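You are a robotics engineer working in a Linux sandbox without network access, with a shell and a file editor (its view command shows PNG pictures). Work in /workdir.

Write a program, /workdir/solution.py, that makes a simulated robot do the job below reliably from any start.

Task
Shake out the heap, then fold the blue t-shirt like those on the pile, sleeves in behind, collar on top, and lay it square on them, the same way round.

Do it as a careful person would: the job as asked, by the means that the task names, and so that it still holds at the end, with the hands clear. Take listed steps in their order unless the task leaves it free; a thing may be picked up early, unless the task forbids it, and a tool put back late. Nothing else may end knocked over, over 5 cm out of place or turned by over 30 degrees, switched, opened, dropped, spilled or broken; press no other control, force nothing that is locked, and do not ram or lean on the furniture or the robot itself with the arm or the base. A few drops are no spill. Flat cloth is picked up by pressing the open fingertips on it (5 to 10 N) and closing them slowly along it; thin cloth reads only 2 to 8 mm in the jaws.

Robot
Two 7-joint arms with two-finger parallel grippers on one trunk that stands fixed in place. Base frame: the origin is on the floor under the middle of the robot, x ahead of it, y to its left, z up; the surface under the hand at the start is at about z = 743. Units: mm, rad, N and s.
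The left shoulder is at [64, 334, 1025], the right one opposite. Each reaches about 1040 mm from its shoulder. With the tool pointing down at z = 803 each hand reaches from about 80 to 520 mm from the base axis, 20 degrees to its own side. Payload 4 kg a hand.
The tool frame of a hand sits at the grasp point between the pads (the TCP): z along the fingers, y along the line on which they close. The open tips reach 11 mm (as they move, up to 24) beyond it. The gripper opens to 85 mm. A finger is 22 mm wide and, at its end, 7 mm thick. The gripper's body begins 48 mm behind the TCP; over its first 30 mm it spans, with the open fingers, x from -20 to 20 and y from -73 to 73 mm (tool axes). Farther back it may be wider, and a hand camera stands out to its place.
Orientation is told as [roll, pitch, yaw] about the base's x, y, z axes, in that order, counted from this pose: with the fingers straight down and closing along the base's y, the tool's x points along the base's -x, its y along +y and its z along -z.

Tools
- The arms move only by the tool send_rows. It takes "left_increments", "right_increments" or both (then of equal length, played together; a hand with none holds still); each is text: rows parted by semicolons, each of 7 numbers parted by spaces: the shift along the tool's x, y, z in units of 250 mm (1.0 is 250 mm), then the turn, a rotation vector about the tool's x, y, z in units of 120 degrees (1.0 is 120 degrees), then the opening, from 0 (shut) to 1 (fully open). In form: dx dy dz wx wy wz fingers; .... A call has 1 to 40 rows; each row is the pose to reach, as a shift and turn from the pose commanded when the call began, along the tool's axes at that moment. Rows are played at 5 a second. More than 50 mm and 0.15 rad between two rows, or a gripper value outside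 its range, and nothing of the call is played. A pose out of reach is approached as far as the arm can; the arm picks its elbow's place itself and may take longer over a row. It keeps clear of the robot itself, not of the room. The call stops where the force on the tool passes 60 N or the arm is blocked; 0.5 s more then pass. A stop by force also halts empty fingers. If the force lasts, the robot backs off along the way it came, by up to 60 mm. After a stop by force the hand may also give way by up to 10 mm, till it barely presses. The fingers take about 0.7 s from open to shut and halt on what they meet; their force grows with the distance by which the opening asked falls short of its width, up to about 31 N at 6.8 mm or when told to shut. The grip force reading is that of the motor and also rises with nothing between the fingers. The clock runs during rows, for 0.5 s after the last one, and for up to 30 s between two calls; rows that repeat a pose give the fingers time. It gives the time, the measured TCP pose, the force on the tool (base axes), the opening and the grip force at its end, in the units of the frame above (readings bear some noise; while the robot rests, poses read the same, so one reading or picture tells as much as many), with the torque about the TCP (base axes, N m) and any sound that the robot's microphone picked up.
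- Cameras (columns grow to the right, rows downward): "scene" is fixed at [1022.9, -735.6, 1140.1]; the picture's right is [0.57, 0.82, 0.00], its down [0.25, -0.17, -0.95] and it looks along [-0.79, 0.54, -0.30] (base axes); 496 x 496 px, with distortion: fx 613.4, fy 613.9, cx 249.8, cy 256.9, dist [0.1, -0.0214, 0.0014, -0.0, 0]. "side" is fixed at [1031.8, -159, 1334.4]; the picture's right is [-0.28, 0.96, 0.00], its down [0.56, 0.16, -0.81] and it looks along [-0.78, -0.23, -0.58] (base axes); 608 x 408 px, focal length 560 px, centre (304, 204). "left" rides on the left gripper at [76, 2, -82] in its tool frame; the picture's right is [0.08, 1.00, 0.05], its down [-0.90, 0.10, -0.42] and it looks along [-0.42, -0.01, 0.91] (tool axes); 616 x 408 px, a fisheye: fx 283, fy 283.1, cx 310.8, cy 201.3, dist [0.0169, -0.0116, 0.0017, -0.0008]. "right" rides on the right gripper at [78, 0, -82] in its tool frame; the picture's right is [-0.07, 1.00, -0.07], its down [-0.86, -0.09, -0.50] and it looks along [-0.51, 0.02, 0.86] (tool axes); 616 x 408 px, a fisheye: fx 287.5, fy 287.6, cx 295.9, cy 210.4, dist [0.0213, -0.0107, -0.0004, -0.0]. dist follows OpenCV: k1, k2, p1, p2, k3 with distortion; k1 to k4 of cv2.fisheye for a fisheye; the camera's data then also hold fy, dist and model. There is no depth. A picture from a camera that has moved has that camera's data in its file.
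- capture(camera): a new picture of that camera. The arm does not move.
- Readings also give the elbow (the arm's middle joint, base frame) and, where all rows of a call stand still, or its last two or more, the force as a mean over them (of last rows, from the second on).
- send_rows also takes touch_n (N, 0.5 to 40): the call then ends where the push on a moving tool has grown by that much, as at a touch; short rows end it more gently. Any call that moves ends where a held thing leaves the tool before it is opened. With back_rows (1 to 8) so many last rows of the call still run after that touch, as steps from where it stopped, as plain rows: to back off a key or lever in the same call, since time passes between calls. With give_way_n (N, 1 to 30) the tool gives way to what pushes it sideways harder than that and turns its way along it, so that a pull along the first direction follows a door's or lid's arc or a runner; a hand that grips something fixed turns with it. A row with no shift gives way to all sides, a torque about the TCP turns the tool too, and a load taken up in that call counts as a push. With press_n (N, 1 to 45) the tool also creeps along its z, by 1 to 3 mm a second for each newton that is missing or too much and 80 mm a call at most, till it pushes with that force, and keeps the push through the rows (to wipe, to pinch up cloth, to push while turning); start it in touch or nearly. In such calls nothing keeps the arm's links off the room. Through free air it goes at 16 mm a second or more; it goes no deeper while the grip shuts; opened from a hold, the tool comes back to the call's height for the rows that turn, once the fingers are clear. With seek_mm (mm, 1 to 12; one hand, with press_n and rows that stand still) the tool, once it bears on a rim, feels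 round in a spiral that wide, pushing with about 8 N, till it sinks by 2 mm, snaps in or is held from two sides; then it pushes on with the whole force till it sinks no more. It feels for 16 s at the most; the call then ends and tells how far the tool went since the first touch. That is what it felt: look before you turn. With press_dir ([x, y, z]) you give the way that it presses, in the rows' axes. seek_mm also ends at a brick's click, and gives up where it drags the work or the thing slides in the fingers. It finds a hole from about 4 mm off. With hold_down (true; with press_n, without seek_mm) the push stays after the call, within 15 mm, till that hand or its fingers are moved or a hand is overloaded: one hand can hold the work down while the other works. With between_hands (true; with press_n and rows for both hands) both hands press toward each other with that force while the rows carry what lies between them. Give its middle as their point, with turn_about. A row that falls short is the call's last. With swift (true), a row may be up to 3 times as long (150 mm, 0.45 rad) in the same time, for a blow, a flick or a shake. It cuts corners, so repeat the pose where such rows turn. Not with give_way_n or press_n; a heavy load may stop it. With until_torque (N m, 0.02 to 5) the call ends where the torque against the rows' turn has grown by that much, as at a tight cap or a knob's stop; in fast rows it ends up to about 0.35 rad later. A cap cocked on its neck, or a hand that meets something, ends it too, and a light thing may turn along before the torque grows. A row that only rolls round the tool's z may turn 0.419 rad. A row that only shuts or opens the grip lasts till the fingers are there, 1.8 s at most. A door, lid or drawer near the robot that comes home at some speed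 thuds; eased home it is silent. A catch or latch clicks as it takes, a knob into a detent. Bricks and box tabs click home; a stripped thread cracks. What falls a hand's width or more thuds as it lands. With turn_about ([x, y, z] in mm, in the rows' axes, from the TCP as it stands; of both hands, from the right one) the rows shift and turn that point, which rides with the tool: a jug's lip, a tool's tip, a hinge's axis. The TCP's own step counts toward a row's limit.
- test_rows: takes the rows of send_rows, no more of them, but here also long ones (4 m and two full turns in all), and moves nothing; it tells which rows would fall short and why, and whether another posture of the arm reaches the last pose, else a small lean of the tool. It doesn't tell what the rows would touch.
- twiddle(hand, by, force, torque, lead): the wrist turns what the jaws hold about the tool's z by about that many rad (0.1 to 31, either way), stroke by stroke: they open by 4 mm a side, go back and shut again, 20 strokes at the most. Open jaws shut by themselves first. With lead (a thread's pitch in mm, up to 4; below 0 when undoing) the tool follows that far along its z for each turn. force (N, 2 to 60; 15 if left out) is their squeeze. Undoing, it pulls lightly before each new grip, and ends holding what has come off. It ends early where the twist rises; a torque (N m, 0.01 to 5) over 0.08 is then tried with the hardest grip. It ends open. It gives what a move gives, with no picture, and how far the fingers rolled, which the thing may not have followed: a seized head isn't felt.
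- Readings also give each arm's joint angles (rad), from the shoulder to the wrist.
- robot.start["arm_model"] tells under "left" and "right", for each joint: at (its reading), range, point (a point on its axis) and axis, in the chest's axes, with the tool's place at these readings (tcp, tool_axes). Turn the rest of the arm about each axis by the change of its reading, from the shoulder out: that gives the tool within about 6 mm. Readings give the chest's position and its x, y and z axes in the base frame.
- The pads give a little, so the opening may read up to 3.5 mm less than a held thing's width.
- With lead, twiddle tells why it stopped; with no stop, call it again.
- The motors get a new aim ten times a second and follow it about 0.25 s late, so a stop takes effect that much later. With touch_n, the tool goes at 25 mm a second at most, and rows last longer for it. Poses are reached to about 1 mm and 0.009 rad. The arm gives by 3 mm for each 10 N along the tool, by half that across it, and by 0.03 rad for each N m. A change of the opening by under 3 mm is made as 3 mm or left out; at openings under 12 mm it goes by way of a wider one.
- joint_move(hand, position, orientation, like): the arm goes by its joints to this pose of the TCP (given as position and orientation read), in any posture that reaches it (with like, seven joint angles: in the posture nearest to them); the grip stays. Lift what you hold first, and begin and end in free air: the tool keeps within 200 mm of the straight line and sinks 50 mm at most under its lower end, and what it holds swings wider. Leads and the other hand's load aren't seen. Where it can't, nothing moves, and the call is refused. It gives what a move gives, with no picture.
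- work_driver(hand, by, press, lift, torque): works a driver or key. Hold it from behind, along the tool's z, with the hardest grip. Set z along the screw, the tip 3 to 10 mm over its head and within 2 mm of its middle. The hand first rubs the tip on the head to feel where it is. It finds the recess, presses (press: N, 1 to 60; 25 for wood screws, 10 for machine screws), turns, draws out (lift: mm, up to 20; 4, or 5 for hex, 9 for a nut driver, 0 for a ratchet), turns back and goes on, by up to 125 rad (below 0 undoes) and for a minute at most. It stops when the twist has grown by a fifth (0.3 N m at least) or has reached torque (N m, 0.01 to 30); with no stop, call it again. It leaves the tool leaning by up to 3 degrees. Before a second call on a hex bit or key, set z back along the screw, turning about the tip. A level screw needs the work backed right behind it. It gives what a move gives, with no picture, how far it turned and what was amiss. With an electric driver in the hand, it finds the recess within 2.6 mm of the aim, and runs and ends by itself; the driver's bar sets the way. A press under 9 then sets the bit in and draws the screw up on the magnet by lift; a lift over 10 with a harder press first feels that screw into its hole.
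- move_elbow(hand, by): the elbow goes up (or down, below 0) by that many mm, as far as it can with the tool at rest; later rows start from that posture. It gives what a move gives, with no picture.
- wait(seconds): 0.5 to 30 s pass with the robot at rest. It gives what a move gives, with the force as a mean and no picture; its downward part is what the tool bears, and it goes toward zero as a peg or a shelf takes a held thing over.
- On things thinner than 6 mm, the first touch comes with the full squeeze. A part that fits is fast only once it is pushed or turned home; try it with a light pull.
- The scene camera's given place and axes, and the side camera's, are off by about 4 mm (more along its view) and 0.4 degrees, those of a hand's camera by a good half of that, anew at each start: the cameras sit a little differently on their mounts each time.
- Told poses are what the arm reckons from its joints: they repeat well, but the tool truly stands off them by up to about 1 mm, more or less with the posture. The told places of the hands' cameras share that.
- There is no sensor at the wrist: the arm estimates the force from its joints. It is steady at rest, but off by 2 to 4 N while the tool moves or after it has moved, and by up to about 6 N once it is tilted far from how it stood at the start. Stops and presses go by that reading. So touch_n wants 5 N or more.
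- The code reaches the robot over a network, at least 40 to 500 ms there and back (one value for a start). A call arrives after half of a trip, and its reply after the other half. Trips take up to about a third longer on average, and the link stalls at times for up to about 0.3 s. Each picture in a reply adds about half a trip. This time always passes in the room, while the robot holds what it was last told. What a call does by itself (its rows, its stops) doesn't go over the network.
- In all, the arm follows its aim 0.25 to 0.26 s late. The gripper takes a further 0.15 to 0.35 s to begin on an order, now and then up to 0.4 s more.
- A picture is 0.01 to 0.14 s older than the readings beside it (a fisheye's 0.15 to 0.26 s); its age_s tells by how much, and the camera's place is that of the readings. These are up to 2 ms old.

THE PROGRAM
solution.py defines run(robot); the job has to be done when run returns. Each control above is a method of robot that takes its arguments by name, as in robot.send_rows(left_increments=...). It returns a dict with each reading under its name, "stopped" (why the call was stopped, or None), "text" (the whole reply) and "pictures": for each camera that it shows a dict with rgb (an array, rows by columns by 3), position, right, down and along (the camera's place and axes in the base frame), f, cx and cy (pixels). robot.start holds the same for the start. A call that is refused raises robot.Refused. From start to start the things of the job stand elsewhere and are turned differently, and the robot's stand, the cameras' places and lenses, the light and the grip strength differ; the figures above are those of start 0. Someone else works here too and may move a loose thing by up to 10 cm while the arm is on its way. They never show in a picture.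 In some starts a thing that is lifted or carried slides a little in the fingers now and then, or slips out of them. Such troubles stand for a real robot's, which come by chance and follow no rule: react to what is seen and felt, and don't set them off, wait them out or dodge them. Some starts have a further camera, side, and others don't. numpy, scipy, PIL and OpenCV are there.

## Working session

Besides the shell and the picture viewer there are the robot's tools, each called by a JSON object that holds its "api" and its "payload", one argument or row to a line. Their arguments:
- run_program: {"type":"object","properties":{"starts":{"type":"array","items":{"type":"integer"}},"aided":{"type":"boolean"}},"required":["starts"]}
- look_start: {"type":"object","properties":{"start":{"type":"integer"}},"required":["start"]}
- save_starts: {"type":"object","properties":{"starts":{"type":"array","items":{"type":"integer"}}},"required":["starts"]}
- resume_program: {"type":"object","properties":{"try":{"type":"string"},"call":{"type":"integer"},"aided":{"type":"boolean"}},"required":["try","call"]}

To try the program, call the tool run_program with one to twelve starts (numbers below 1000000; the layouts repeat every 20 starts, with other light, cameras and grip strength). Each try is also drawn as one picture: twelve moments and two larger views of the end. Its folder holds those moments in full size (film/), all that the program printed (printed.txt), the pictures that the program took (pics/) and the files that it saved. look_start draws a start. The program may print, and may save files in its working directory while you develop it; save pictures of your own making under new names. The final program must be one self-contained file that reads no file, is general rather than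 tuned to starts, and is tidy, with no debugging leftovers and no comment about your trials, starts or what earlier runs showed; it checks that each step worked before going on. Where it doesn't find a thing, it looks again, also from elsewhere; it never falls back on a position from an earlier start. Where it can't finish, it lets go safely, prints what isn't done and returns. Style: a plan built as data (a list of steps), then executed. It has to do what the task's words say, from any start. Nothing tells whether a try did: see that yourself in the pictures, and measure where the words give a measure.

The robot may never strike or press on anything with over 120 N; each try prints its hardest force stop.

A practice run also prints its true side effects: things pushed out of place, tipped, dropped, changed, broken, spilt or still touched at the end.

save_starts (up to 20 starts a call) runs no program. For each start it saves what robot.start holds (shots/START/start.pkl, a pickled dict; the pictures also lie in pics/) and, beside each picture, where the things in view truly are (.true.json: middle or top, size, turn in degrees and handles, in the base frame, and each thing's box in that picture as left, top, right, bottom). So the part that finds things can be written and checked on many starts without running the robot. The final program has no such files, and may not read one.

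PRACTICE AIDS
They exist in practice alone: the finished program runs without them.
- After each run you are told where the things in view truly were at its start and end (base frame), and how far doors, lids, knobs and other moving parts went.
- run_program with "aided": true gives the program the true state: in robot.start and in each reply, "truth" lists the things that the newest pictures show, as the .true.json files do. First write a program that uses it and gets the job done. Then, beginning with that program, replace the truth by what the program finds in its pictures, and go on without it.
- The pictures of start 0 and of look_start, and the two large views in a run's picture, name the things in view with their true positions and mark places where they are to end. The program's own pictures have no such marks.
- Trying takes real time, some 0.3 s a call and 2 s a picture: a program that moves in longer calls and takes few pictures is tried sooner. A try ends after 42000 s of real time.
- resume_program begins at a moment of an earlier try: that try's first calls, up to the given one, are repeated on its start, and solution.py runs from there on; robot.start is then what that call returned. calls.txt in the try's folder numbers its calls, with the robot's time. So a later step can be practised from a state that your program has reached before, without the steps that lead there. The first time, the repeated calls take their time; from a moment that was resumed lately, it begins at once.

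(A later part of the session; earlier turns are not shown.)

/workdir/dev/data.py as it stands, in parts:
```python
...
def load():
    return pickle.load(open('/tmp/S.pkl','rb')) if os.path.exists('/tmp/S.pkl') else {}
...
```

```bash
cd /workdir && python3 - <<'E'
import json
e=json.load(open('dev/end.json'))
e.update({"320":[[513,-40],[620,-80]],"321":[[569,-70],[666,-18]],"323":[[586,-38],[673,34]],"324":[[528,-91],[644,-105]],"325":[[524,-66],[622,-10]],"327":[[572,87],[675,82]],"330":[[469,-94],[585,-115]],"332":[[544,15],[656,53]],"334":[[598,-103],[695,-26]],"336":[[528,-21],[627,-75],[540,-29],-118],"338":[[482,-44],[580,-13]]})
json.dump(e,open('dev/end.json','w'))
E
python3 dev/fin.py runs/049*
```

```text
320 beyond L,far,R,near [8, 4, -10, 2] middle [6.0, -11.0] neck [7.0, 104.0]
321 beyond L,far,R,near [6, 2, -5, -2] middle [4.0, -8.0] neck [0.0, 102.0]
323 beyond L,far,R,near [1, 4, -3, -1] middle [1.0, -9.0] neck [8.0, 103.0]
324 beyond L,far,R,near [-1, 3, 0, 2] middle [-1.0, -13.0] neck [-7.0, 104.0]
325 beyond L,far,R,near [-1, -1, 2, 6] middle [-1.0, -14.0] neck [3.0, 99.0]
327 beyond L,far,R,near [3, 6, -6, -6] middle [4.0, -2.0] neck [1.0, 101.0]
330 beyond L,far,R,near [0, 5, -8, 3] middle [4.0, -10.0] neck [-3.0, 108.0]
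332 beyond L,far,R,near [5, 5, 2, 4] middle [0.0, -13.0] neck [10.0, 105.0]
334 beyond L,far,R,near [6, 12, 3, 5] middle [-6.0, -9.0] neck [8.0, 114.0]
336 beyond L,far,R,near [9, -3, -4, 9] middle [1.0, -14.0] neck [0.0, 98.0]
338 beyond L,far,R,near [10, 0, 1, -6] middle [-0.0, -6.0] neck [-1.0, 96.0]
```

```bash
cd /workdir && sed -n 1,420p solution.py
```

```text
"""Shakes out a t-shirt, folds it like those on the pile and lays it square on them.

The heap is shaken and spread until its outline is that of a shirt lying on its front.
The sleeves are folded onto its back and the hem up to the collar; held by that fold, it is turned over
onto the pile. Each step is checked in a picture, and one that went wrong leads back to an earlier one.
Lengths are in mm and angles in rad, in the base frame.
"""
from collections import namedtuple
from itertools import permutations, takewhile

import cv2
import numpy as np
from scipy import ndimage
from scipy.spatial import cKDTree
from scipy.spatial.transform import Rotation as Rot

# The robot.
HANDS = ('left', 'right')
UP = np.array([0.0, 0.0, 1.0])
DOWN = np.diag([-1.0, 1.0, -1.0])
UPPER_ARM, FOREARM, WRIST = 420.8, 314.4, 309.5
OPEN = 85.0
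THINNEST = 0.3          # shut jaws read more than this when they hold cloth,
FIRM = 1.1              # more than this when they hold enough of it to lift the shirt,
ALL_LAYERS = 5.7        # and more than this when they hold every layer of the folded shirt
NEAREST_X = 355.0       # the left hand stays this far ahead, clear of the right arm,
LIFTING_X = 490.0       # and goes out this far as it rises
SPLAY = 0.55            # the left hand leans away by this much where the hands work close together,
NARROW = (49, -67)      # and at the closest they stand this far to the left of the cloth's middle
TAUT = 1.8              # the pull, in N, of cloth stretched between the hands
PRESS = {'left': 4.5, 'right': 1.8}     # fingertips are aimed this far into the table for a pinch,
SKIM = PRESS['right'] + 7               # and this much higher to pass over the shirt where it lies flat
# Sections of a hand: distance behind the TCP, half depth, half width when shut, share of the opening.
HAND_SECTIONS = ((-15, 12, 10, 0.5), (20, 14, 22, 0.5), (50, 22, 35, 0.5), (85, 40, 66, 0),
                 (120, 46, 48, 0), (160, 48, 48, 0), (200, 48, 48, 0))

# The table, and the grid onto which pictures are mapped.
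NOMINAL_TABLE = 743.0
BOARD_RIM = 33.0
CELL = 2.0
MAP_X, MAP_Y = np.meshgrid(np.arange(1150, 150, -CELL), np.arange(350, -1250, -CELL), indexing='ij')
MAP = np.stack([MAP_X, MAP_Y], -1)
WORK_AREA = (MAP_X > 380) & (MAP_X < 1000) & (MAP_Y < 100) & (MAP_Y > -1100)
SEARCH_SPOTS = ((450, -750), (450, -430), (550, -150), (550, 50), (750, -350), (750, -700))

# The shirt: u runs to the right of its middle as seen from the front, v up from the hem.
HEM, CUFF, SEAM, SHOULDER, NECK, MOTIF = (150, 0), (247, 325), (138, 393), (122, 399), (0, 424), (0, 310)
HALF = np.array([HEM, (154, 255), (198, 240), CUFF, SEAM, (66, 420), (55, 435), (25, 424)], float)
PATTERN = np.vstack([HALF, HALF[::-1] * (-1, 1)])
SLEEVE_GRIP = 316       # the v at which a sleeve is taken to be folded in
TAPER = 11.0            # the hem is folded in by this much more, so that its flaps stay shut when it hangs
FACING = 0.5            # cloth is laid out along this heading, so the left hand reaches both its ends


def mirror(point):
    return -point[0], point[1]


# Where the left and the right hand may take a shirt whose outline misses the pattern by no more than misfit.
# The first hold lays it on its front with the collar near; the others bring an earlier one into reach.
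# A hold that was used before is used again only on a better fit.
Hold = namedtuple('Hold', 'left right misfit', defaults=[16.3])
BY_SHOULDERS, BY_HEM = Hold(mirror(SHOULDER), SHOULDER, 9.0), Hold(mirror(HEM), HEM)
HOLDS = (BY_SHOULDERS, BY_HEM, Hold(mirror(SHOULDER), SHOULDER), Hold(HEM, CUFF), Hold(CUFF, HEM),
         Hold(mirror(CUFF), mirror(HEM)), Hold(SHOULDER, mirror(SHOULDER), 10.0), Hold(HEM, mirror(HEM)),
         Hold(SHOULDER, mirror(SHOULDER)), Hold(mirror(HEM), mirror(CUFF)))


class Setback(Exception):
    """A step did not come out as meant."""


class Slip(Setback):
    """The fingers hold no cloth."""


class Blocked(Setback):
    """The arms did not get to the end of a move."""


# ---------------------------------------------------------------- geometry

def unit(v):
    return np.asarray(v, float) / (np.linalg.norm(v) + 1e-12)


def heading(a):
    return np.array([np.cos(a), np.sin(a)])


def angle(v):
    return float(np.arctan2(v[1], v[0]))


def wrap(a, period=2 * np.pi):
    return (a + period / 2) % period - period / 2


def across(v):
    return np.array([-v[1], v[0]])


def at(xy, z):
    return np.array([xy[0], xy[1], z], float)


def distance(a, b):
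    return np.linalg.norm(np.subtract(a, b), axis=-1)


def resample(polygon, step):
    ring = np.vstack([polygon, polygon[:1]])
    s = np.r_[0, np.cumsum(distance(ring[1:], ring[:-1]))]
    return np.column_stack([np.interp(np.arange(0, s[-1], step), s, c) for c in ring.T])


class Frame:
    """Axes on the table: v along the direction, u to the left of it."""

    def __init__(self, origin, direction):
        self.origin, self.direction = np.asarray(origin, float), direction
        self.ahead = heading(direction)
        self.left = across(self.ahead)

    def place(self, u, v):
        return self.origin + self.left * u + self.ahead * v

    def local(self, xy):
        return (xy - self.origin) @ self.left, (xy - self.origin) @ self.ahead


class Box(Frame):
    """The smallest rectangle round some points, with its v axis nearest to a given direction."""

    def __init__(self, points, direction):
        centre, _, degrees = cv2.minAreaRect(points.astype('f4'))
        super().__init__(centre, wrap(direction + wrap(np.radians(degrees) - direction, np.pi / 2)))
        self.points = points
        self.width, self.length = (np.ptp(c) for c in self.local(points))

    def beyond(self, xy):
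        u, v = self.local(xy)
        return np.maximum(abs(u) - self.width / 2, abs(v) - self.length / 2)


# ---------------------------------------------------------------- arms

class Pose(namedtuple('Pose', 'p lean turn gap')):
    """The TCP, the way the fingers lean from straight down, the heading of the tool's x, the opening."""

    @property
    def axes(self):
        swing = Rot.from_rotvec([self.lean[1], -self.lean[0], 0])
        return (swing * Rot.from_euler('z', self.turn + np.pi)).as_matrix() @ DOWN

    @property
    def tips(self):
        """The middle between the fingertips, at the height of their lowest corner."""
        axes = self.axes
        out = 24 - 57 * (1 - np.sqrt(1 - ((self.gap / 2 - 6) / 57) ** 2))
        return self.p + axes[:, 2] * out - UP * (11 * abs(axes[2, 0]) + (self.gap / 2 + 7) * abs(axes[2, 1]))

    def shifted(self, by):
        return self._replace(p=self.p + by)

    def opened(self, gap):
        """Another opening, with the fingertips staying where they are."""
        other = self._replace(gap=gap)
        return other.shifted(self.tips - other.tips)


class Arms:
    """Moves both hands through absolute poses."""

    def __init__(self, robot):
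        self.robot = robot
        self.reading = start = robot.start
        self.shoulder, self.pose = {}, {}
        self.gripping = self.missed = ()
        for hand in HANDS:
            self.shoulder[hand] = np.add(start['chest position'], start['arm_model'][hand]['point'][1])
            wound = start[hand + '_joint angles'][6] * (1 if hand == 'right' else -1)
            turn = self.bearing(hand, np.array(start[hand + '_position'])) + wound
            self.pose[hand] = Pose(None, None, turn, min(start[hand + '_gripper_width'], OPEN))
            self.sync(hand)

    def sync(self, hand):
        axes = Rot.from_euler('xyz', self.reading[hand + '_orientation']).as_matrix() @ DOWN
        lean = unit(axes[:2, 2]) * np.arccos(np.clip(-axes[2, 2], -1, 1))
        turn = angle(Rot.from_rotvec([-lean[1], lean[0], 0]).apply(axes[:, 0]))
        old = self.pose[hand]
        place = np.array(self.reading[hand + '_position'])
        self.pose[hand] = Pose(place, lean, old.turn + wrap(turn - old.turn), old.gap)

    def holds(self, hand):
        return self.pose[hand].gap == 0 and self.reading[hand + '_gripper_width'] > THINNEST

    def bearing(self, hand, point):
        return angle(point[:2] - self.shoulder[hand][:2])

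    def reaches(self, hand, pose):
        """Whether the wrist is in range and, with the elbow up, not bent too far."""
        fingers = pose.axes[:, 2]
        wrist = pose.p - WRIST * fingers - self.shoulder[hand]
        far = np.linalg.norm(wrist)
        if not 270 < far < 718:
            return False
        slant = np.arccos((FOREARM ** 2 + far ** 2 - UPPER_ARM ** 2) / (2 * FOREARM * far))
        out = wrist / far
        return np.arccos((out * np.cos(slant) - unit(UP - out * out[2]) * np.sin(slant)) @ fingers) < 1.9

    def reach(self, hand, tips, turn=None, lean=(0.0, 0.0), gap=0.0):
        """The pose with the fingertips there, leaning out or in as little as the arm allows."""
        bearing = self.bearing(hand, tips)
        turn = bearing if turn is None else np.clip(turn, bearing - 2.3, bearing + 2.3)
        for more in sorted(np.arange(-20, 95) * 0.02, key=abs):
            pose = Pose(np.zeros(3), lean + heading(bearing) * more, turn, gap)
            pose = pose.shifted(tips - pose.tips)
            if self.reaches(hand, pose):
                return pose
        raise Setback('a place is out of reach')

    def rows(self, paths):
        texts = {}
        for hand, path in paths.items():
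            back = self.pose[hand].axes.T
            rows = [(*(back @ (q.p - self.pose[hand].p) / 250),
                     *(Rot.from_matrix(back @ q.axes).as_rotvec() / np.radians(120)), q.gap / OPEN) for q in path]
            texts[hand + '_increments'] = '; '.join(' '.join(f'{v:.5f}' for v in row) for row in rows)
        return texts

    def route(self, way, step):
        """Rows through a list of stations, each of which gives a pose for the same hands."""
        paths = {hand: [self.pose[hand]] for hand in way[0]}
        for station in way:
            legs = [(path, path[-1], station[hand]) for hand, path in paths.items()]
            count = int(np.ceil(max(max(distance(a.p, b.p) / step, 1,
                                        np.hypot(distance(a.lean, b.lean) * 1.2, b.turn - a.turn) / 0.12)
                                    for _, a, b in legs)))
            for path, a, b in legs:
                path += [Pose(*(x + (y - x) * (i + 1) / count for x, y in zip(a, b))) for i in range(count)]
        return {hand: path[1:] for hand, path in paths.items()}

    def play(self, paths, **options):
        for first in range(0, max(map(len, paths.values())), 40):
            part = {hand: path[first:first + 40] for hand, path in paths.items()}
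            self.reading = self.robot.send_rows(**self.rows(part), **options)
            self.pose.update({hand: path[-1] for hand, path in part.items()})
            stopped = self.reading['stopped']
            short = max(distance(self.reading[hand + '_position'], self.pose[hand].p) for hand in part) > 20
            if stopped or short:
                for hand in part:
                    self.sync(hand)
            if not all(self.holds(hand) for hand in self.gripping):
                raise Slip('the shirt is not in the fingers')
            if stopped and 'touch_n' in options:
                return True
            if stopped and 'left the tool' not in stopped:
                raise Setback('a move was stopped')
            if stopped or short:
                raise Blocked('a move fell short')
        return False

    def move(self, *way, step=44.0, rest=0, **options):
        """Goes through the stations and tells whether a touch ended the move."""
        paths = self.route(way + way[-1:] * rest, step)
        for _ in range(2):
            try:
                return self.play(paths, **options)
            except Blocked:
                if not self.reading['stopped']:
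                    self.raise_elbows()
                done = min(np.argmin([distance(q.p, self.pose[hand].p) for q in path]) for hand, path in paths.items())
                paths = self.route([dict(zip(paths, row)) for row in zip(*paths.values())][done:], step)
        return self.play(paths, **options)

    def raise_elbows(self):
        """Keeps the elbows, which drift sideways, out of the other arm's way."""
        for hand in HANDS[::-1]:
            self.reading = self.robot.move_elbow(hand=hand, by=200)

    def untwist(self, hand):
        """Brings an arm whose wrist or shoulder has flipped over back into its usual posture."""
        joints, pose = self.reading[hand + '_joint angles'], self.pose[hand]
        if joints[5] > 0 and abs(joints[2]) < 1.2:
            return
        goal = {name: self.reading[f'{hand}_{name}'] for name in ('position', 'orientation')}
        usual = [-self.bearing(hand, pose.p), 0.2, 0.0, 1.6, 0.0, 1.3, 0.0]
        for elsewhere in ((0, 0, 100), (150, 0, 100), (0, 0, 0)):
            try:
                self.reading = self.robot.joint_move(hand=hand, like=usual, **goal)
                self.sync(hand)
                return
            except self.robot.Refused:
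                self.move({hand: pose.shifted(elsewhere)})

    def can_move(self, *way):
        paths = {hand: [station[hand] for station in way] for hand in way[0]}
        try:
            text = self.robot.test_rows(**self.rows(paths))['text']
        except self.robot.Refused as refusal:
            text = str(refusal)
        return 'every row is in reach' in text

    def pinch(self, poses, toward=(0, 0), least=FIRM):
        """Sets the open fingertips on the cloth and shuts them along it, toward one finger if asked."""
        if len(poses) > 1:
            self.move(raised(poses, 70))
            self.raise_elbows()
        self.move(raised(poses, 70), raised(poses, 35), rest=2)
        paths = {}
        for hand, pose in poses.items():
            self.sync(hand)
            paths[hand] = [pose.shifted(UP * height) for height in (14, 4, 0)]
            for i, gap in enumerate([*np.linspace(pose.gap, 0, 7)[1:], 0]):
                # The slight twist keeps a row from waiting for the fingers.
                twisted = pose.opened(gap)._replace(turn=pose.turn + 0.008 * (1 - i % 2))
                paths[hand].append(twisted.shifted(at(toward, 0) * (pose.gap - gap) / 2))
        self.play(paths)
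        self.missed = [hand for hand in poses if self.reading[hand + '_gripper_width'] <= least]
        if self.missed:
            self.play({hand: path[:1:-1] for hand, path in paths.items()})
            self.move(raised(poses, 70))
            raise Slip('the fingers missed the cloth')
        self.gripping = tuple(poses)

    def release(self, *way, **options):
        self.gripping = ()
        self.move(*way, **options)

    def let_go(self, hand):
        opened = self.pose[hand].opened(45)
        clear = opened.tips + UP * 100
        if hand == 'left':
            clear[:2] = max(clear[0], LIFTING_X), clear[1] + 60
        self.release({hand: opened}, {hand: self.reach(hand, clear, opened.turn, opened.lean, opened.gap)})


def raised(poses, height):
    return {hand: pose.shifted(UP * height) for hand, pose in poses.items()}


class Pair:
    """Both hands as one bar, which faces at right angles to the line between them."""

    def __init__(self, arms, splay=0.0):
        self.arms, self.splay = arms, {'left': splay, 'right': 0.0}
        left, right = (arms.pose[hand].tips[:2] for hand in HANDS)
        self.centre, self.width, self.facing = (left + right) / 2, distance(left, right), facing_of(left, right)
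        self.turn = {hand: arms.pose[hand].turn - self.facing for hand in HANDS}

    def at(self, centre, z, facing, gap=0.0):
        bar = Frame(centre, facing)
        return {hand: self.arms.reach(hand, at(bar.place(side * self.width / 2, 0), z), facing + self.turn[hand],
                                      -bar.left * self.splay[hand], gap)
                for hand, side in zip(HANDS, (1, -1))}


def facing_of(left, right):
    return wrap(angle(left - right) - np.pi / 2)


# ---------------------------------------------------------------- pictures

def to_cell(xy):
    return tuple(np.clip(np.round((MAP[0, 0, i] - xy[..., i]) / CELL).astype(int), 0, MAP.shape[i] - 1) for i in (0, 1))


def contour(mask):
    ring = max(cv2.findContours(mask.astype('u1'), cv2.RETR_EXTERNAL, cv2.CHAIN_APPROX_NONE)[0], key=len)[:, 0]
    return ndimage.gaussian_filter1d(MAP[ring[:, 1], ring[:, 0]], 1.0, axis=0, mode='wrap')


def area(mask):
    return mask.sum() * CELL ** 2


def patches(mask, least):
    """The connected parts of a mask with at least that area, the largest first."""
    labels, _ = ndimage.label(mask)
    sizes = np.bincount(labels.ravel())[1:] * CELL ** 2
    return [labels == i + 1 for i in np.argsort(-sizes) if sizes[i] >= least]


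def is_blue(colour):
    return ndimage.binary_opening(colour[..., 2] > 1.73 * colour[..., 0])


def is_motif(colour):
    return ndimage.binary_opening(colour[..., 0] > 1.6 * colour[..., 2])


class Picture:
    """A picture of the right hand's camera."""

    def __init__(self, arms):
        reply = arms.robot.capture(camera='right')
        self.camera, self.tool = reply['pictures']['right'], arms.pose['right']
        self.eye = np.array(self.camera['position'])

    def flatten(self, z, pile=None):
        """Its colours on the grid at that height, as shares of the table's, and how steeply each cell is seen."""
        camera = self.camera
        rays = np.dstack([MAP, np.full(MAP_X.shape, z)]) - self.eye
        x, y, depth = (rays @ camera[name] for name in ('right', 'down', 'along'))
        off = np.hypot(x, y) + 1e-9
        theta = np.arctan2(off, depth)
        scale = theta * np.polyval([*camera['dist'][::-1], 1], theta ** 2) / off
        column, row = camera['f'] * x * scale + camera['cx'], camera['fy'] * y * scale + camera['cy']
        rows, columns = camera['rgb'].shape[:2]
        seen = (theta < 1.0) & (column > 2) & (column < columns - 3) & (row > 2) & (row < rows - 3)
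        seen &= ~self.behind_fingers(rays)
        if pile:
            for height in (z, pile.top):
                seen &= pile.box.beyond(self.eye[:2] + rays[..., :2] * (self.eye[2] - height) / (self.eye[2] - z)) > 16
        colour = cv2.remap(camera['rgb'], column.astype('f4'), row.astype('f4'), cv2.INTER_LINEAR) + 6.0
        steep = seen * -rays[..., 2] / np.linalg.norm(rays, axis=-1)
        return colour / np.median(colour[seen & WORK_AREA], axis=0), steep

    def behind_fingers(self, rays):
```

View /workdir/dev/o.png

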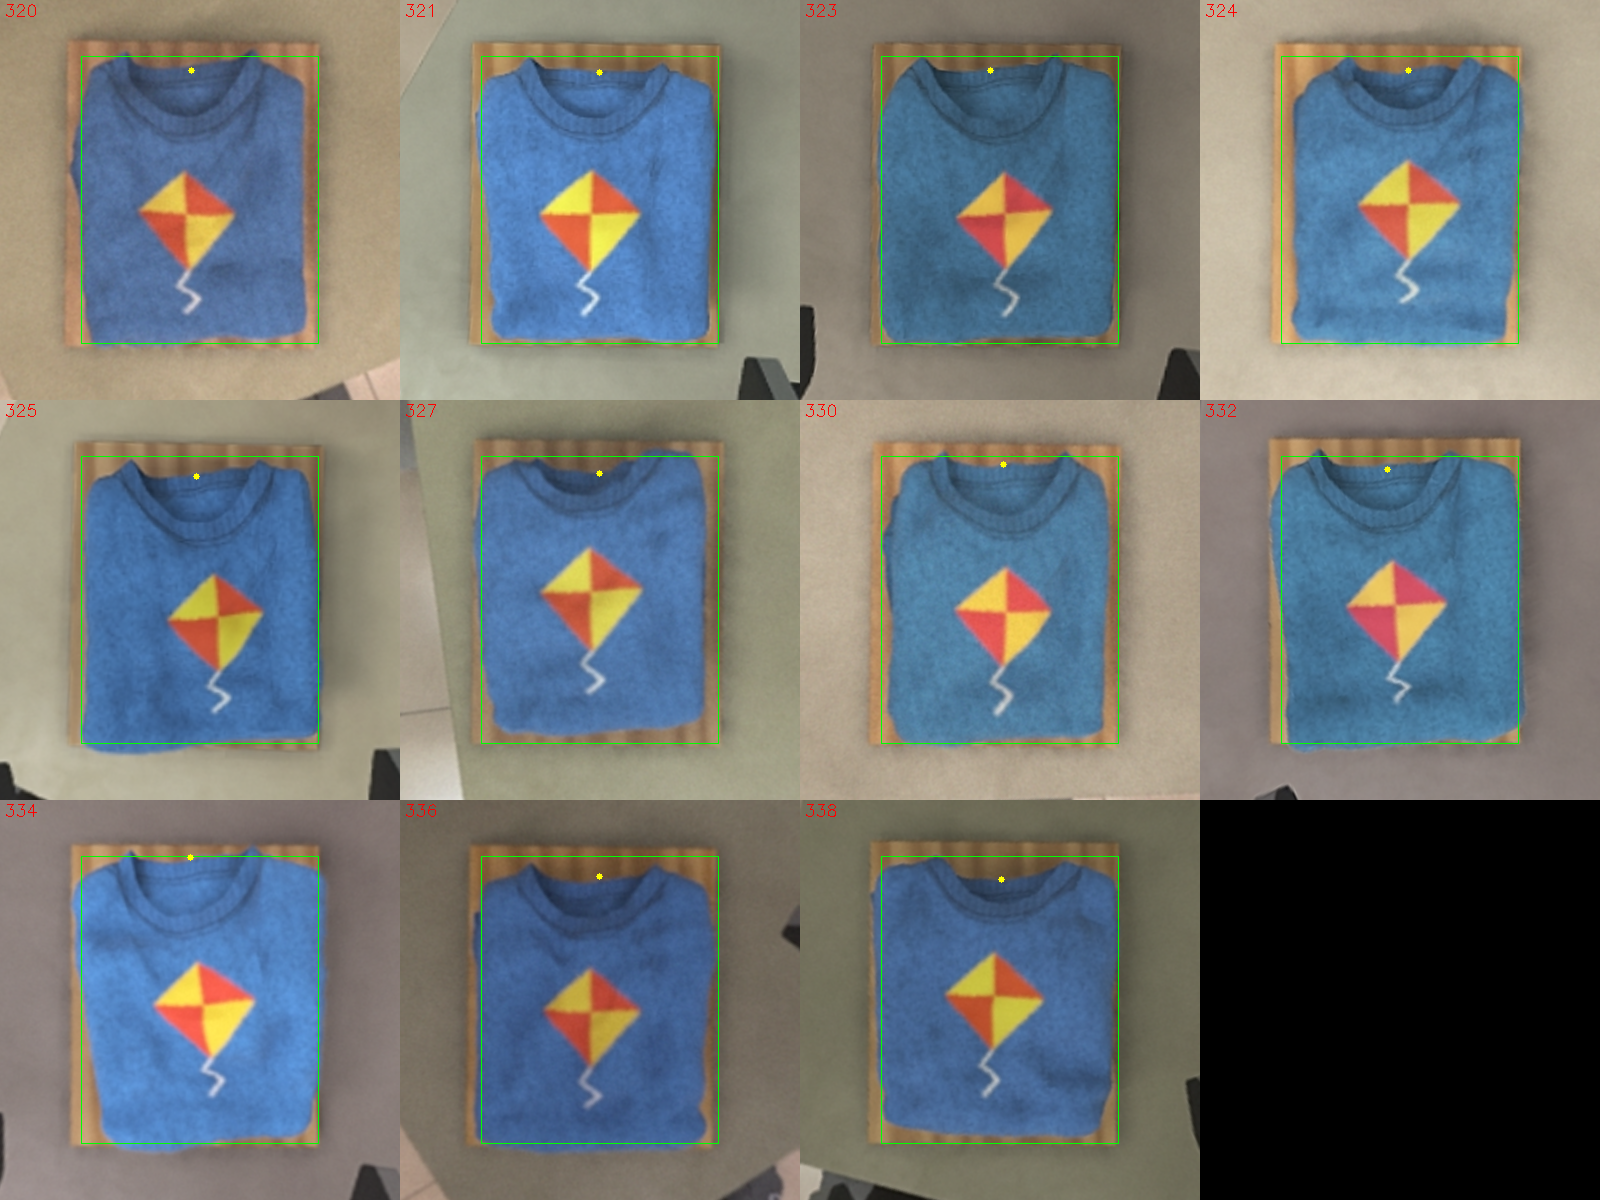

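```bash
cd /workdir && sed -n 420,800p solution.py
```

```text
    def behind_fingers(self, rays):
        axes, half = self.tool.axes, self.tool.gap / 2
        eye, rays = (self.eye - self.tool.p) @ axes, rays @ axes
        hidden = np.zeros(MAP_X.shape, bool)
        for face in (14, -14):
            share = (face - eye[0]) / np.minimum(rays[..., 0], -1e-6)
            y, z = abs(eye[1] + share * rays[..., 1]), eye[2] + share * rays[..., 2]
            hidden |= (share < 1) & (z < 15) & (y < half + 16 + np.clip(-5 - z, 0, 45)) & ((y > half - 5) | (z < -22))
        return hidden


def mosaic(views):
    """Flattened pictures as one, each cell taken from where it is seen most steeply."""
    weights = [steep[..., None] ** 24 for _, steep in views]
    colour = (sum(view[0] * weight for view, weight in zip(views, weights)) + 1e-30) / (sum(weights) + 1e-30)
    return colour, np.max([steep for _, steep in views], axis=0)


def find_table_edge(colour, steep):
    """The near edge of the table, as a frame whose v runs onto the table."""
    shade = np.log(colour)
    change = np.linalg.norm(np.roll(shade, 2, 0) - np.roll(shade, -2, 0), axis=-1)
    seen = ndimage.binary_erosion(steep > 0, iterations=2)
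    y = np.arange(-900, -100, 8.0)
    lines = []
    for x in np.arange(226, 450, 2.0):
        for slope in np.arange(-0.2, 0.2, 0.005):
            cells = to_cell(np.column_stack([x + slope * (y + 500), y]))
            sample = np.sort(change[cells][seen[cells]])
            if len(sample) > 30 and sample[len(sample) * 3 // 10] > 0.06:
                lines.append((sample[len(sample) * 3 // 10], x, slope))
    if not lines:
        return None
    outermost = max(x for _, x, _ in lines)
    _, x, slope = max(line for line in lines if line[1] > outermost - 16)
    return Frame((x, -500), -np.arctan(slope))


Pile = namedtuple('Pile', 'box top motif')
Rim = namedtuple('Rim', 'sides ends bulge')


def find_folded(picture, z):
    """The rectangle and the middle of the motif of a folded shirt whose top is near that height."""
    colour, _ = picture.flatten(z)
    found = []
    cloth = ndimage.binary_fill_holes(ndimage.binary_closing(is_blue(colour), iterations=5))
    for patch in patches(ndimage.binary_opening(cloth, iterations=2), 20000):
        motif = patches(patch & is_motif(colour), 800)
        box = Box(contour(patch), 0.0)
        if motif and area(patch) > 0.82 * box.width * box.length:
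            found.append((area(patch) / (box.width * box.length), patch, box, MAP[motif[0]].mean(0)))
    if not found:
        return None
    _, patch, box, motif = max(found, key=lambda entry: entry[0])
    inside = ndimage.binary_erosion(patch, iterations=3)

    def pale_tail(direction):
        """The motif has a pale string, which hangs away from the collar."""
        u, v = Frame(motif, direction).local(MAP)
        red = colour[..., 0][inside & (abs(u) < 18) & (v < -54) & (v > -95)]
        return np.percentile(red, 95) if len(red) else 0

    return Box(contour(patch), max(box.direction + np.arange(4) * np.pi / 2, key=pale_tail)), motif


Fit = namedtuple('Fit', 'misfit matrix collar')


class Shirt:
    """The shirt as it is seen lying on the table."""

    def __init__(self, mask, colour):
        self.mask = mask
        self.points, self.outline = MAP[mask], contour(mask)
        self.centre = self.points.mean(0)
        self.openness = area(mask) / cv2.contourArea(PATTERN.astype('f4'))
        motif = mask & is_motif(colour)
        self.face_up = area(motif) > 400
        self.motif = MAP[motif].mean(0) if self.face_up else None

    def corners(self):
        disc = cv2.getStructuringElement(cv2.MORPH_ELLIPSE, (35, 35)).astype('f4')
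        filled = cv2.filter2D(self.mask.astype('f4'), -1, disc / disc.sum())[to_cell(self.outline)]
        filled = ndimage.gaussian_filter1d(filled, 2.0, mode='wrap')
        sharpest = filled == ndimage.minimum_filter1d(filled, 41, mode='wrap')
        return list(self.outline[sharpest & (filled < max(0.39, filled.min() + 0.04))])

    def edge_point(self, near, outward):
        """Where the cloth ends on a line through a point."""
        u, v = Frame(near, angle(outward)).local(self.points)
        along = np.sort(v[(abs(u) < 8) & (abs(v) < 70)])
        if len(along) < 4:
            raise Setback('an edge of the shirt is not where it should be')
        return near + outward * (along[-4:].mean() + 1)

    def inside(self, spot, depth):
        """The place nearest to a spot that lies at least that far inside the outline."""
        inward = ndimage.distance_transform_edt(self.mask) * CELL
        deep = MAP[inward >= min(depth, inward.max())]
        return spot if inward[to_cell(spot)] >= depth else deep[np.argmin(distance(deep, spot))]

    def corner_grip(self, corner):
        """The place, the closing direction and the opening for pinching up a corner."""
        inward = unit(self.points[distance(self.points, corner) < 45].mean(0) - corner)
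        return corner + inward * 20, across(inward), 50.0

    def pattern_grip(self, fit, point):
        """The same for a point of the pattern."""
        if point[1] == SHOULDER[1]:
            up = fit.collar.ahead
            place = fit.collar.place(0, point[1] - NECK[1]) + unit(fit.matrix[0]) * point[0]
            return self.edge_point(place, up) - up * 9, up, 38.0
        place = np.array([*point, 1]) @ fit.matrix
        outward = unit(np.array([np.sign(point[0]), -1 if point[1] == HEM[1] else 0]) @ fit.matrix[:2])
        away = distance(self.outline, place)
        near = self.outline[away < away.min() + 50]
        return self.corner_grip(near[np.argmax(near @ outward)])

    def half_widths(self, frame, side, stations):
        u, v = frame.local(self.points)
        return np.array([np.max(side * u[abs(v - station) < 12], initial=0) for station in stations])

    def find_collar(self, matrix):
        """The frame in which the pattern's collar and shoulders best match the outline."""
        top = resample(PATTERN, 4)
        top = top[top[:, 1] > 405] - NECK
        miss = np.ones(MAP_X.shape)
        miss[to_cell(self.outline)] = 0
        miss = np.minimum(ndimage.distance_transform_edt(miss) * CELL, 12)
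        guess = np.array([*NECK, 1]) @ matrix
        near = self.outline[np.argsort(distance(self.outline, guess))[:70]]
        found = []
        for direction in angle(matrix[1]) + np.arange(-0.4, 0.41, 0.04):
            axes = Frame((0, 0), direction)
            spots = np.vstack([near + axes.ahead * v for v in range(-6, 7, 2)])
            mean = miss[to_cell(spots[:, None] + top @ np.array([axes.left, axes.ahead]))].mean(1)
            mean += (distance(spots, guess) / 40) ** 2
            found.append((mean.min(), Frame(spots[mean.argmin()], direction)))
        return min(found, key=lambda entry: entry[0])[1]

    def fit(self):
        """The affine map from the pattern to the table that suits the outline best."""
        tree = cKDTree(self.outline)
        model = resample(PATTERN, 10)
        lifted = np.column_stack([model, np.ones(len(model))])
        trust = np.where(abs(model[:, 0]) > 156, 0.2, 1.0)
        fits = []
        for direction in np.arange(0, 2 * np.pi, 0.4):
            up = heading(direction)
            matrix = np.vstack([-across(up), up, self.centre - 225 * up])
            for i in range(40):
                miss, nearest = tree.query(lifted @ matrix)
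                target, weight = self.outline[nearest], trust / (1 + (miss / max(8, 40 - 2 * i)) ** 2)
                if i < 20:
                    middle, aim = (np.average(p, axis=0, weights=weight) for p in (model, target))
                    m = (model - middle).T @ ((target - aim) * weight[:, None])
                    right = unit([m[0, 0] + m[1, 1], m[0, 1] - m[1, 0]])
                    matrix = np.vstack([right, across(right), aim - middle @ np.vstack([right, across(right)])])
                else:
                    root = np.sqrt(weight)[:, None]
                    matrix = np.linalg.lstsq(lifted * root, target * root, rcond=None)[0]
            misfit = np.average(np.minimum(miss, 30), weights=trust) + 20 * abs(np.linalg.svd(matrix[:2])[1] - 1).sum()
            if self.face_up:
                misfit += distance(self.motif, np.array([*MOTIF, 1]) @ matrix) / 15
            else:
                matrix[0] *= -1
            fits.append((misfit, matrix))
        misfit, matrix = min(fits, key=lambda entry: entry[0])
        return Fit(misfit, matrix, self.find_collar(matrix))


# ---------------------------------------------------------------- the job

class Job:
    def __init__(self, robot):
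        self.arms = Arms(robot)
        self.table, self.expected = NOMINAL_TABLE, SEARCH_SPOTS[1]
        self.table_edge = self.pile = self.rim = self.seat = None
        self.shirt = self.body = self.packet = self.fold_middle = None
        self.stackings = 0
        self.failures = 0       # setbacks since the shirt was last laid down as meant

    # Looking.

    def look(self, spot):
        """Takes a picture from above a spot, with the left hand out of the way."""
        arms = self.arms
        home = arms.shoulder['right'][:2]
        bearing = arms.bearing('right', np.array(spot))
        spot = home + heading(bearing) * np.clip(distance(spot, home) - 40, 340, 800)
        aside = np.maximum(arms.shoulder['left'][:2] + (400, -40), (0, spot[1] + 240))
        left = arms.reach('left', at(aside, self.table + 300), gap=OPEN)
        right = arms.reach('right', at(spot, self.table + 330), lean=heading(bearing) * 0.35, gap=OPEN)
        arms.move({'left': left, 'right': right}, rest=1)
        for hand in HANDS:
            arms.untwist(hand)
        return Picture(arms)

    def view_pile(self, spot, z):
        """Measures the folded shirt on top near a spot; the shift of its motif between two views gives its height."""
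        pictures = [self.look(spot), self.look(spot - np.array([0, 160]))]
        views = [find_folded(picture, z) for picture in pictures]
        if not all(views):
            return None
        a, b = ((motif - picture.eye[:2]) / (z - picture.eye[2]) for (_, motif), picture in zip(views, pictures))
        top = z + (views[1][1] - views[0][1]) @ (a - b) / ((a - b) @ (a - b))
        view = find_folded(pictures[0], top)
        return view and Pile(view[0], top, view[1])

    def check_pile(self):
        """Follows the pile if it has been moved, and tells whether its top is bare."""
        old = self.pile
        seen = self.view_pile(old.box.origin, old.top)
        if seen and distance(seen.box.origin, old.box.origin) > 30:
            seen = self.view_pile(seen.box.origin, old.top)
        bare = bool(seen) and max(abs(seen.top - old.top), abs(seen.box.width - old.box.width),
                                  abs(seen.box.length - old.box.length)) < 10
        if bare:
            self.pile = seen
        return bare

    def survey(self, height=6.0):
        """Looks at the shirt until all of its outline has been seen from well above."""
        spots = [self.expected, *SEARCH_SPOTS]
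        allowed = self.table_edge.local(MAP)[1] > -30
        off_board = (self.pile.box.beyond(MAP) > BOARD_RIM + 14) & (self.table_edge.local(MAP)[1] > 10)
        views, shirt = [], None
        while spots and len(views) < 9:
            picture = self.look(spots.pop(0))
            views.append(picture.flatten(self.table + height, self.pile))
            colour, steep = mosaic(views)
            motif = ndimage.binary_dilation(is_motif(colour) & off_board, iterations=2)
            found = patches(ndimage.binary_fill_holes(is_blue(colour) | motif) & allowed, 3000)
            if found:
                shirt = Shirt(found[0], colour)
                outline = shirt.outline[self.pile.box.beyond(shirt.outline) > BOARD_RIM]
                quality = ndimage.minimum_filter(steep, 7)[to_cell(outline)]
                spots = []
                if len(outline) and quality.min() < 0.88:
                    worst = outline[np.argmin(quality)]
                    spots = [worst + unit(shirt.centre - worst) * 70]
        if not shirt:
            raise Setback('the shirt is not on the table')
        self.shirt, self.expected = shirt, shirt.centre
        return shirt

    def view_rim(self):
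        """How far the pile reaches to its sides and ends, seen from straight above them, and its largest bulge."""
        box, sides, ends, bulges = self.pile.box, [], [], []
        for side in (1, -1):
            picture = self.look(box.place(side * (box.width / 2 + 15), side * (box.length / 2 + 15)))
            found = patches(is_blue(picture.flatten(self.seat)[0]) & (box.beyond(MAP) < 70), 20000)
            if not found:
                raise Setback('the pile is not in its place')
            u, v = side * np.array(box.local(contour(found[0])))
            sides.append(u.max())
            ends.append(v.max())
            bulges.append(u.max() - np.median(u[u > abs(v)]))
        return Rim(np.array(sides), np.array(ends), max(bulges))

    def feel(self, spot, highest, lowest):
        """The height of what lies under a spot."""
        def station(z):
            return {'right': self.arms.reach('right', at(spot, z))}
        self.arms.move(station(highest + 60), station(highest), rest=2)
        if not self.arms.move(station(lowest), step=4, touch_n=6):
            raise Setback('no surface was felt')
        height = self.arms.pose['right'].tips[2] - 0.3
        self.arms.move(station(height + 100))
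        return height

    # Taking hold and laying down.

    def clear_of_pile(self, pose):
        ring = np.arange(12) * np.pi / 6
        x, y, z = pose.axes.T
        hull = np.vstack([pose.p - back * z + np.outer(np.cos(ring) * deep, x)
                          + np.outer(np.sin(ring) * (wide + share * pose.gap), y)
                          for back, deep, wide, share in HAND_SECTIONS])
        away, height = self.pile.box.beyond(hull[:, :2]), hull[:, 2]
        return not np.any((away < 20) & (height < self.seat + 5) | (away < BOARD_RIM + 2) & (height < self.table + 12))

    def grasp_pose(self, hand, spot, closing, gap, slack=1.57, swing=0.0, splay=0.0):
        """Both fingertips on the table, closing within slack of a direction, with room to swing the wrist later."""
        bearing = self.arms.bearing(hand, spot)
        middle = bearing - np.clip(swing / 2, -0.6, 0.6)
        options = []
        for off in np.linspace(-slack, slack, 17):
            for turn in {near + wrap(angle(closing) + np.pi / 2 + off - near, np.pi) for near in (bearing, middle)}:
                for tilt in np.arange(splay, 1.1, 0.04):
                    pose = Pose(np.zeros(3), heading(turn) * tilt, turn, gap)
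                    pose = pose.shifted(at(spot, self.table - PRESS[hand]) - pose.tips)
                    if self.arms.reaches(hand, pose):
                        if self.clear_of_pile(pose):
                            sideways = tilt * np.sin(turn - bearing)
                            wound = max(0, abs(turn + swing - bearing) - 2.0)
                            options.append((off ** 2 + tilt ** 2 + 6 * sideways ** 2 + 2 * wound ** 2, pose))
                        break
        if not options:
            raise Setback('the cloth cannot be reached')
        return min(options, key=lambda option: option[0])[1]

    def grip_pose(self, hand, spot, closing, gap, swing=0.0):
        """The pose for a grip, moved farther onto the cloth after each failure."""
        return self.grasp_pose(hand, self.shirt.inside(spot, 3 + 8 * self.failures), closing, gap, swing=swing)

    def pair_poses(self, left, right):
        """Poses of both hands for two grips."""
        facing = facing_of(left[0], right[0])
        if abs(facing - 0.2) > 1.92 or distance(left[0], right[0]) < 160:
            raise Setback('the hands would be in each other\'s way')
        poses = {hand: self.grip_pose(hand, *grip, FACING - facing) for hand, grip in zip(HANDS, (left, right))}
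        if not self.arms.can_move(raised(poses, 70), poses):
            raise Setback('the arms would be in each other\'s way')
        return poses

    def room_for(self, outline, length):
        """A frame, at the left hand's grip, in which an outline lies on free table and in that hand's reach."""
        axes = Frame((0, 0), FACING)
        grid = np.meshgrid(np.arange(NEAREST_X, 600, 5), self.pile.box.origin[1] - np.arange(100, 600, 5))
        spots = np.stack(grid, -1).reshape(-1, 2)
        cloth = spots[:, None] + np.vstack([outline, outline + (0, 80)]) @ np.array([axes.left, axes.ahead])
        room = np.minimum(self.pile.box.beyond(cloth) - BOARD_RIM, self.table_edge.local(cloth)[1] - 8).min(1)
        reach = np.maximum(*(distance(spots + axes.ahead * s, self.arms.shoulder['left'][:2]) for s in (0, length)))
        best = np.argmin((reach / 900) ** 12 + 0.5 * np.exp(-room / 20))
        return Frame(spots[best], FACING)

    def shake(self, poses):
        self.arms.move(poses)
        self.arms.play({hand: [pose.shifted(UP * -depth) for depth in (65, 0, 65, 0, 30)]
                        for hand, pose in poses.items()}, swift=True)

    def trail(self):
        """Lifts and shakes what the right hand holds, and draws it out on the table, its lowest end to the left."""
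        arms = self.arms
        track = self.room_for(resample(np.array([(60, -90), (60, 90), (-420, 90), (-420, -90)]), 20), 0)

        def station(u, height, tilt):
            spot = track.place(u, 0)
            lean = heading(arms.bearing('right', spot)) * tilt
            return {'right': arms.reach('right', at(spot, self.table + height), lean=lean)}
        held = arms.pose['right']
        arms.move({'right': arms.reach('right', at(held.tips, max(held.tips[2], self.table + 200)), held.turn)})
        self.shake(station(-60, 620, 0.9))
        arms.move(station(0, 480, 0.7), station(-440, 30, 0.1))
        arms.let_go('right')
        self.expected, self.failures = track.place(-250, 0), 0

    def lay_out(self, poses, hold):
        """Lifts the shirt with both hands, pulls it taut, shakes it and lays it down toward the robot."""
        arms = self.arms
        outline = hanging_outline(hold or BY_HEM)
        track = self.room_for(outline, outline[:, 1].max() - 25)
        arms.pinch(poses)
        pair = Pair(arms)

        def station(v, height, gap=0.0):
            return pair.at(track.place(-pair.width / 2, v), self.table + height, FACING, gap)
        left = arms.pose['left'].tips[:2]
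        uncrossed = Frame(left + track.ahead * max(0, LIFTING_X - left[0]), min(pair.facing, 0.9))
        arms.move(pair.at(uncrossed.place(-pair.width / 2, 0), self.table + 170, uncrossed.direction),
                  station(240, 460), rest=2)
        if hold and hold.left[1] == SHOULDER[1]:
            pair.width = max(pair.width, 2 * SHOULDER[0]) + 7
        else:
            # The left hand rests, so that it feels the first light pull.
            slack, pull, widest = np.array(arms.reading['left_force'][:2]), 0.0, min(pair.width + 150, 500)
            while pull < TAUT and pair.width < widest:
                pair.width += 20 if pull < TAUT / 3 else 11
                arms.move({'right': station(240, 460)['right']})
                pull = (slack - arms.reading['left_force'][:2]) @ track.left
            self.shake(station(240, 460))
        far = max(v for v in range(0, 511, 10) if v <= 240 or track.place(-pair.width, v)[0] < 990 and all(
            distance(track.place(u, v), arms.shoulder[hand][:2]) < 975 for hand, u in zip(HANDS, (0, -pair.width))))
        arms.move(station(far, 435), station(200, 178), station(45, 24), station(0, 10))
        arms.release(station(0, 10, 36), station(-8, 40, 36), station(-8, 85, 36))
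        self.expected, self.failures = track.place(-pair.width / 2, 200), 0
        return track.origin, track.place(-pair.width, 0)

    def stroke(self, start, end):
```

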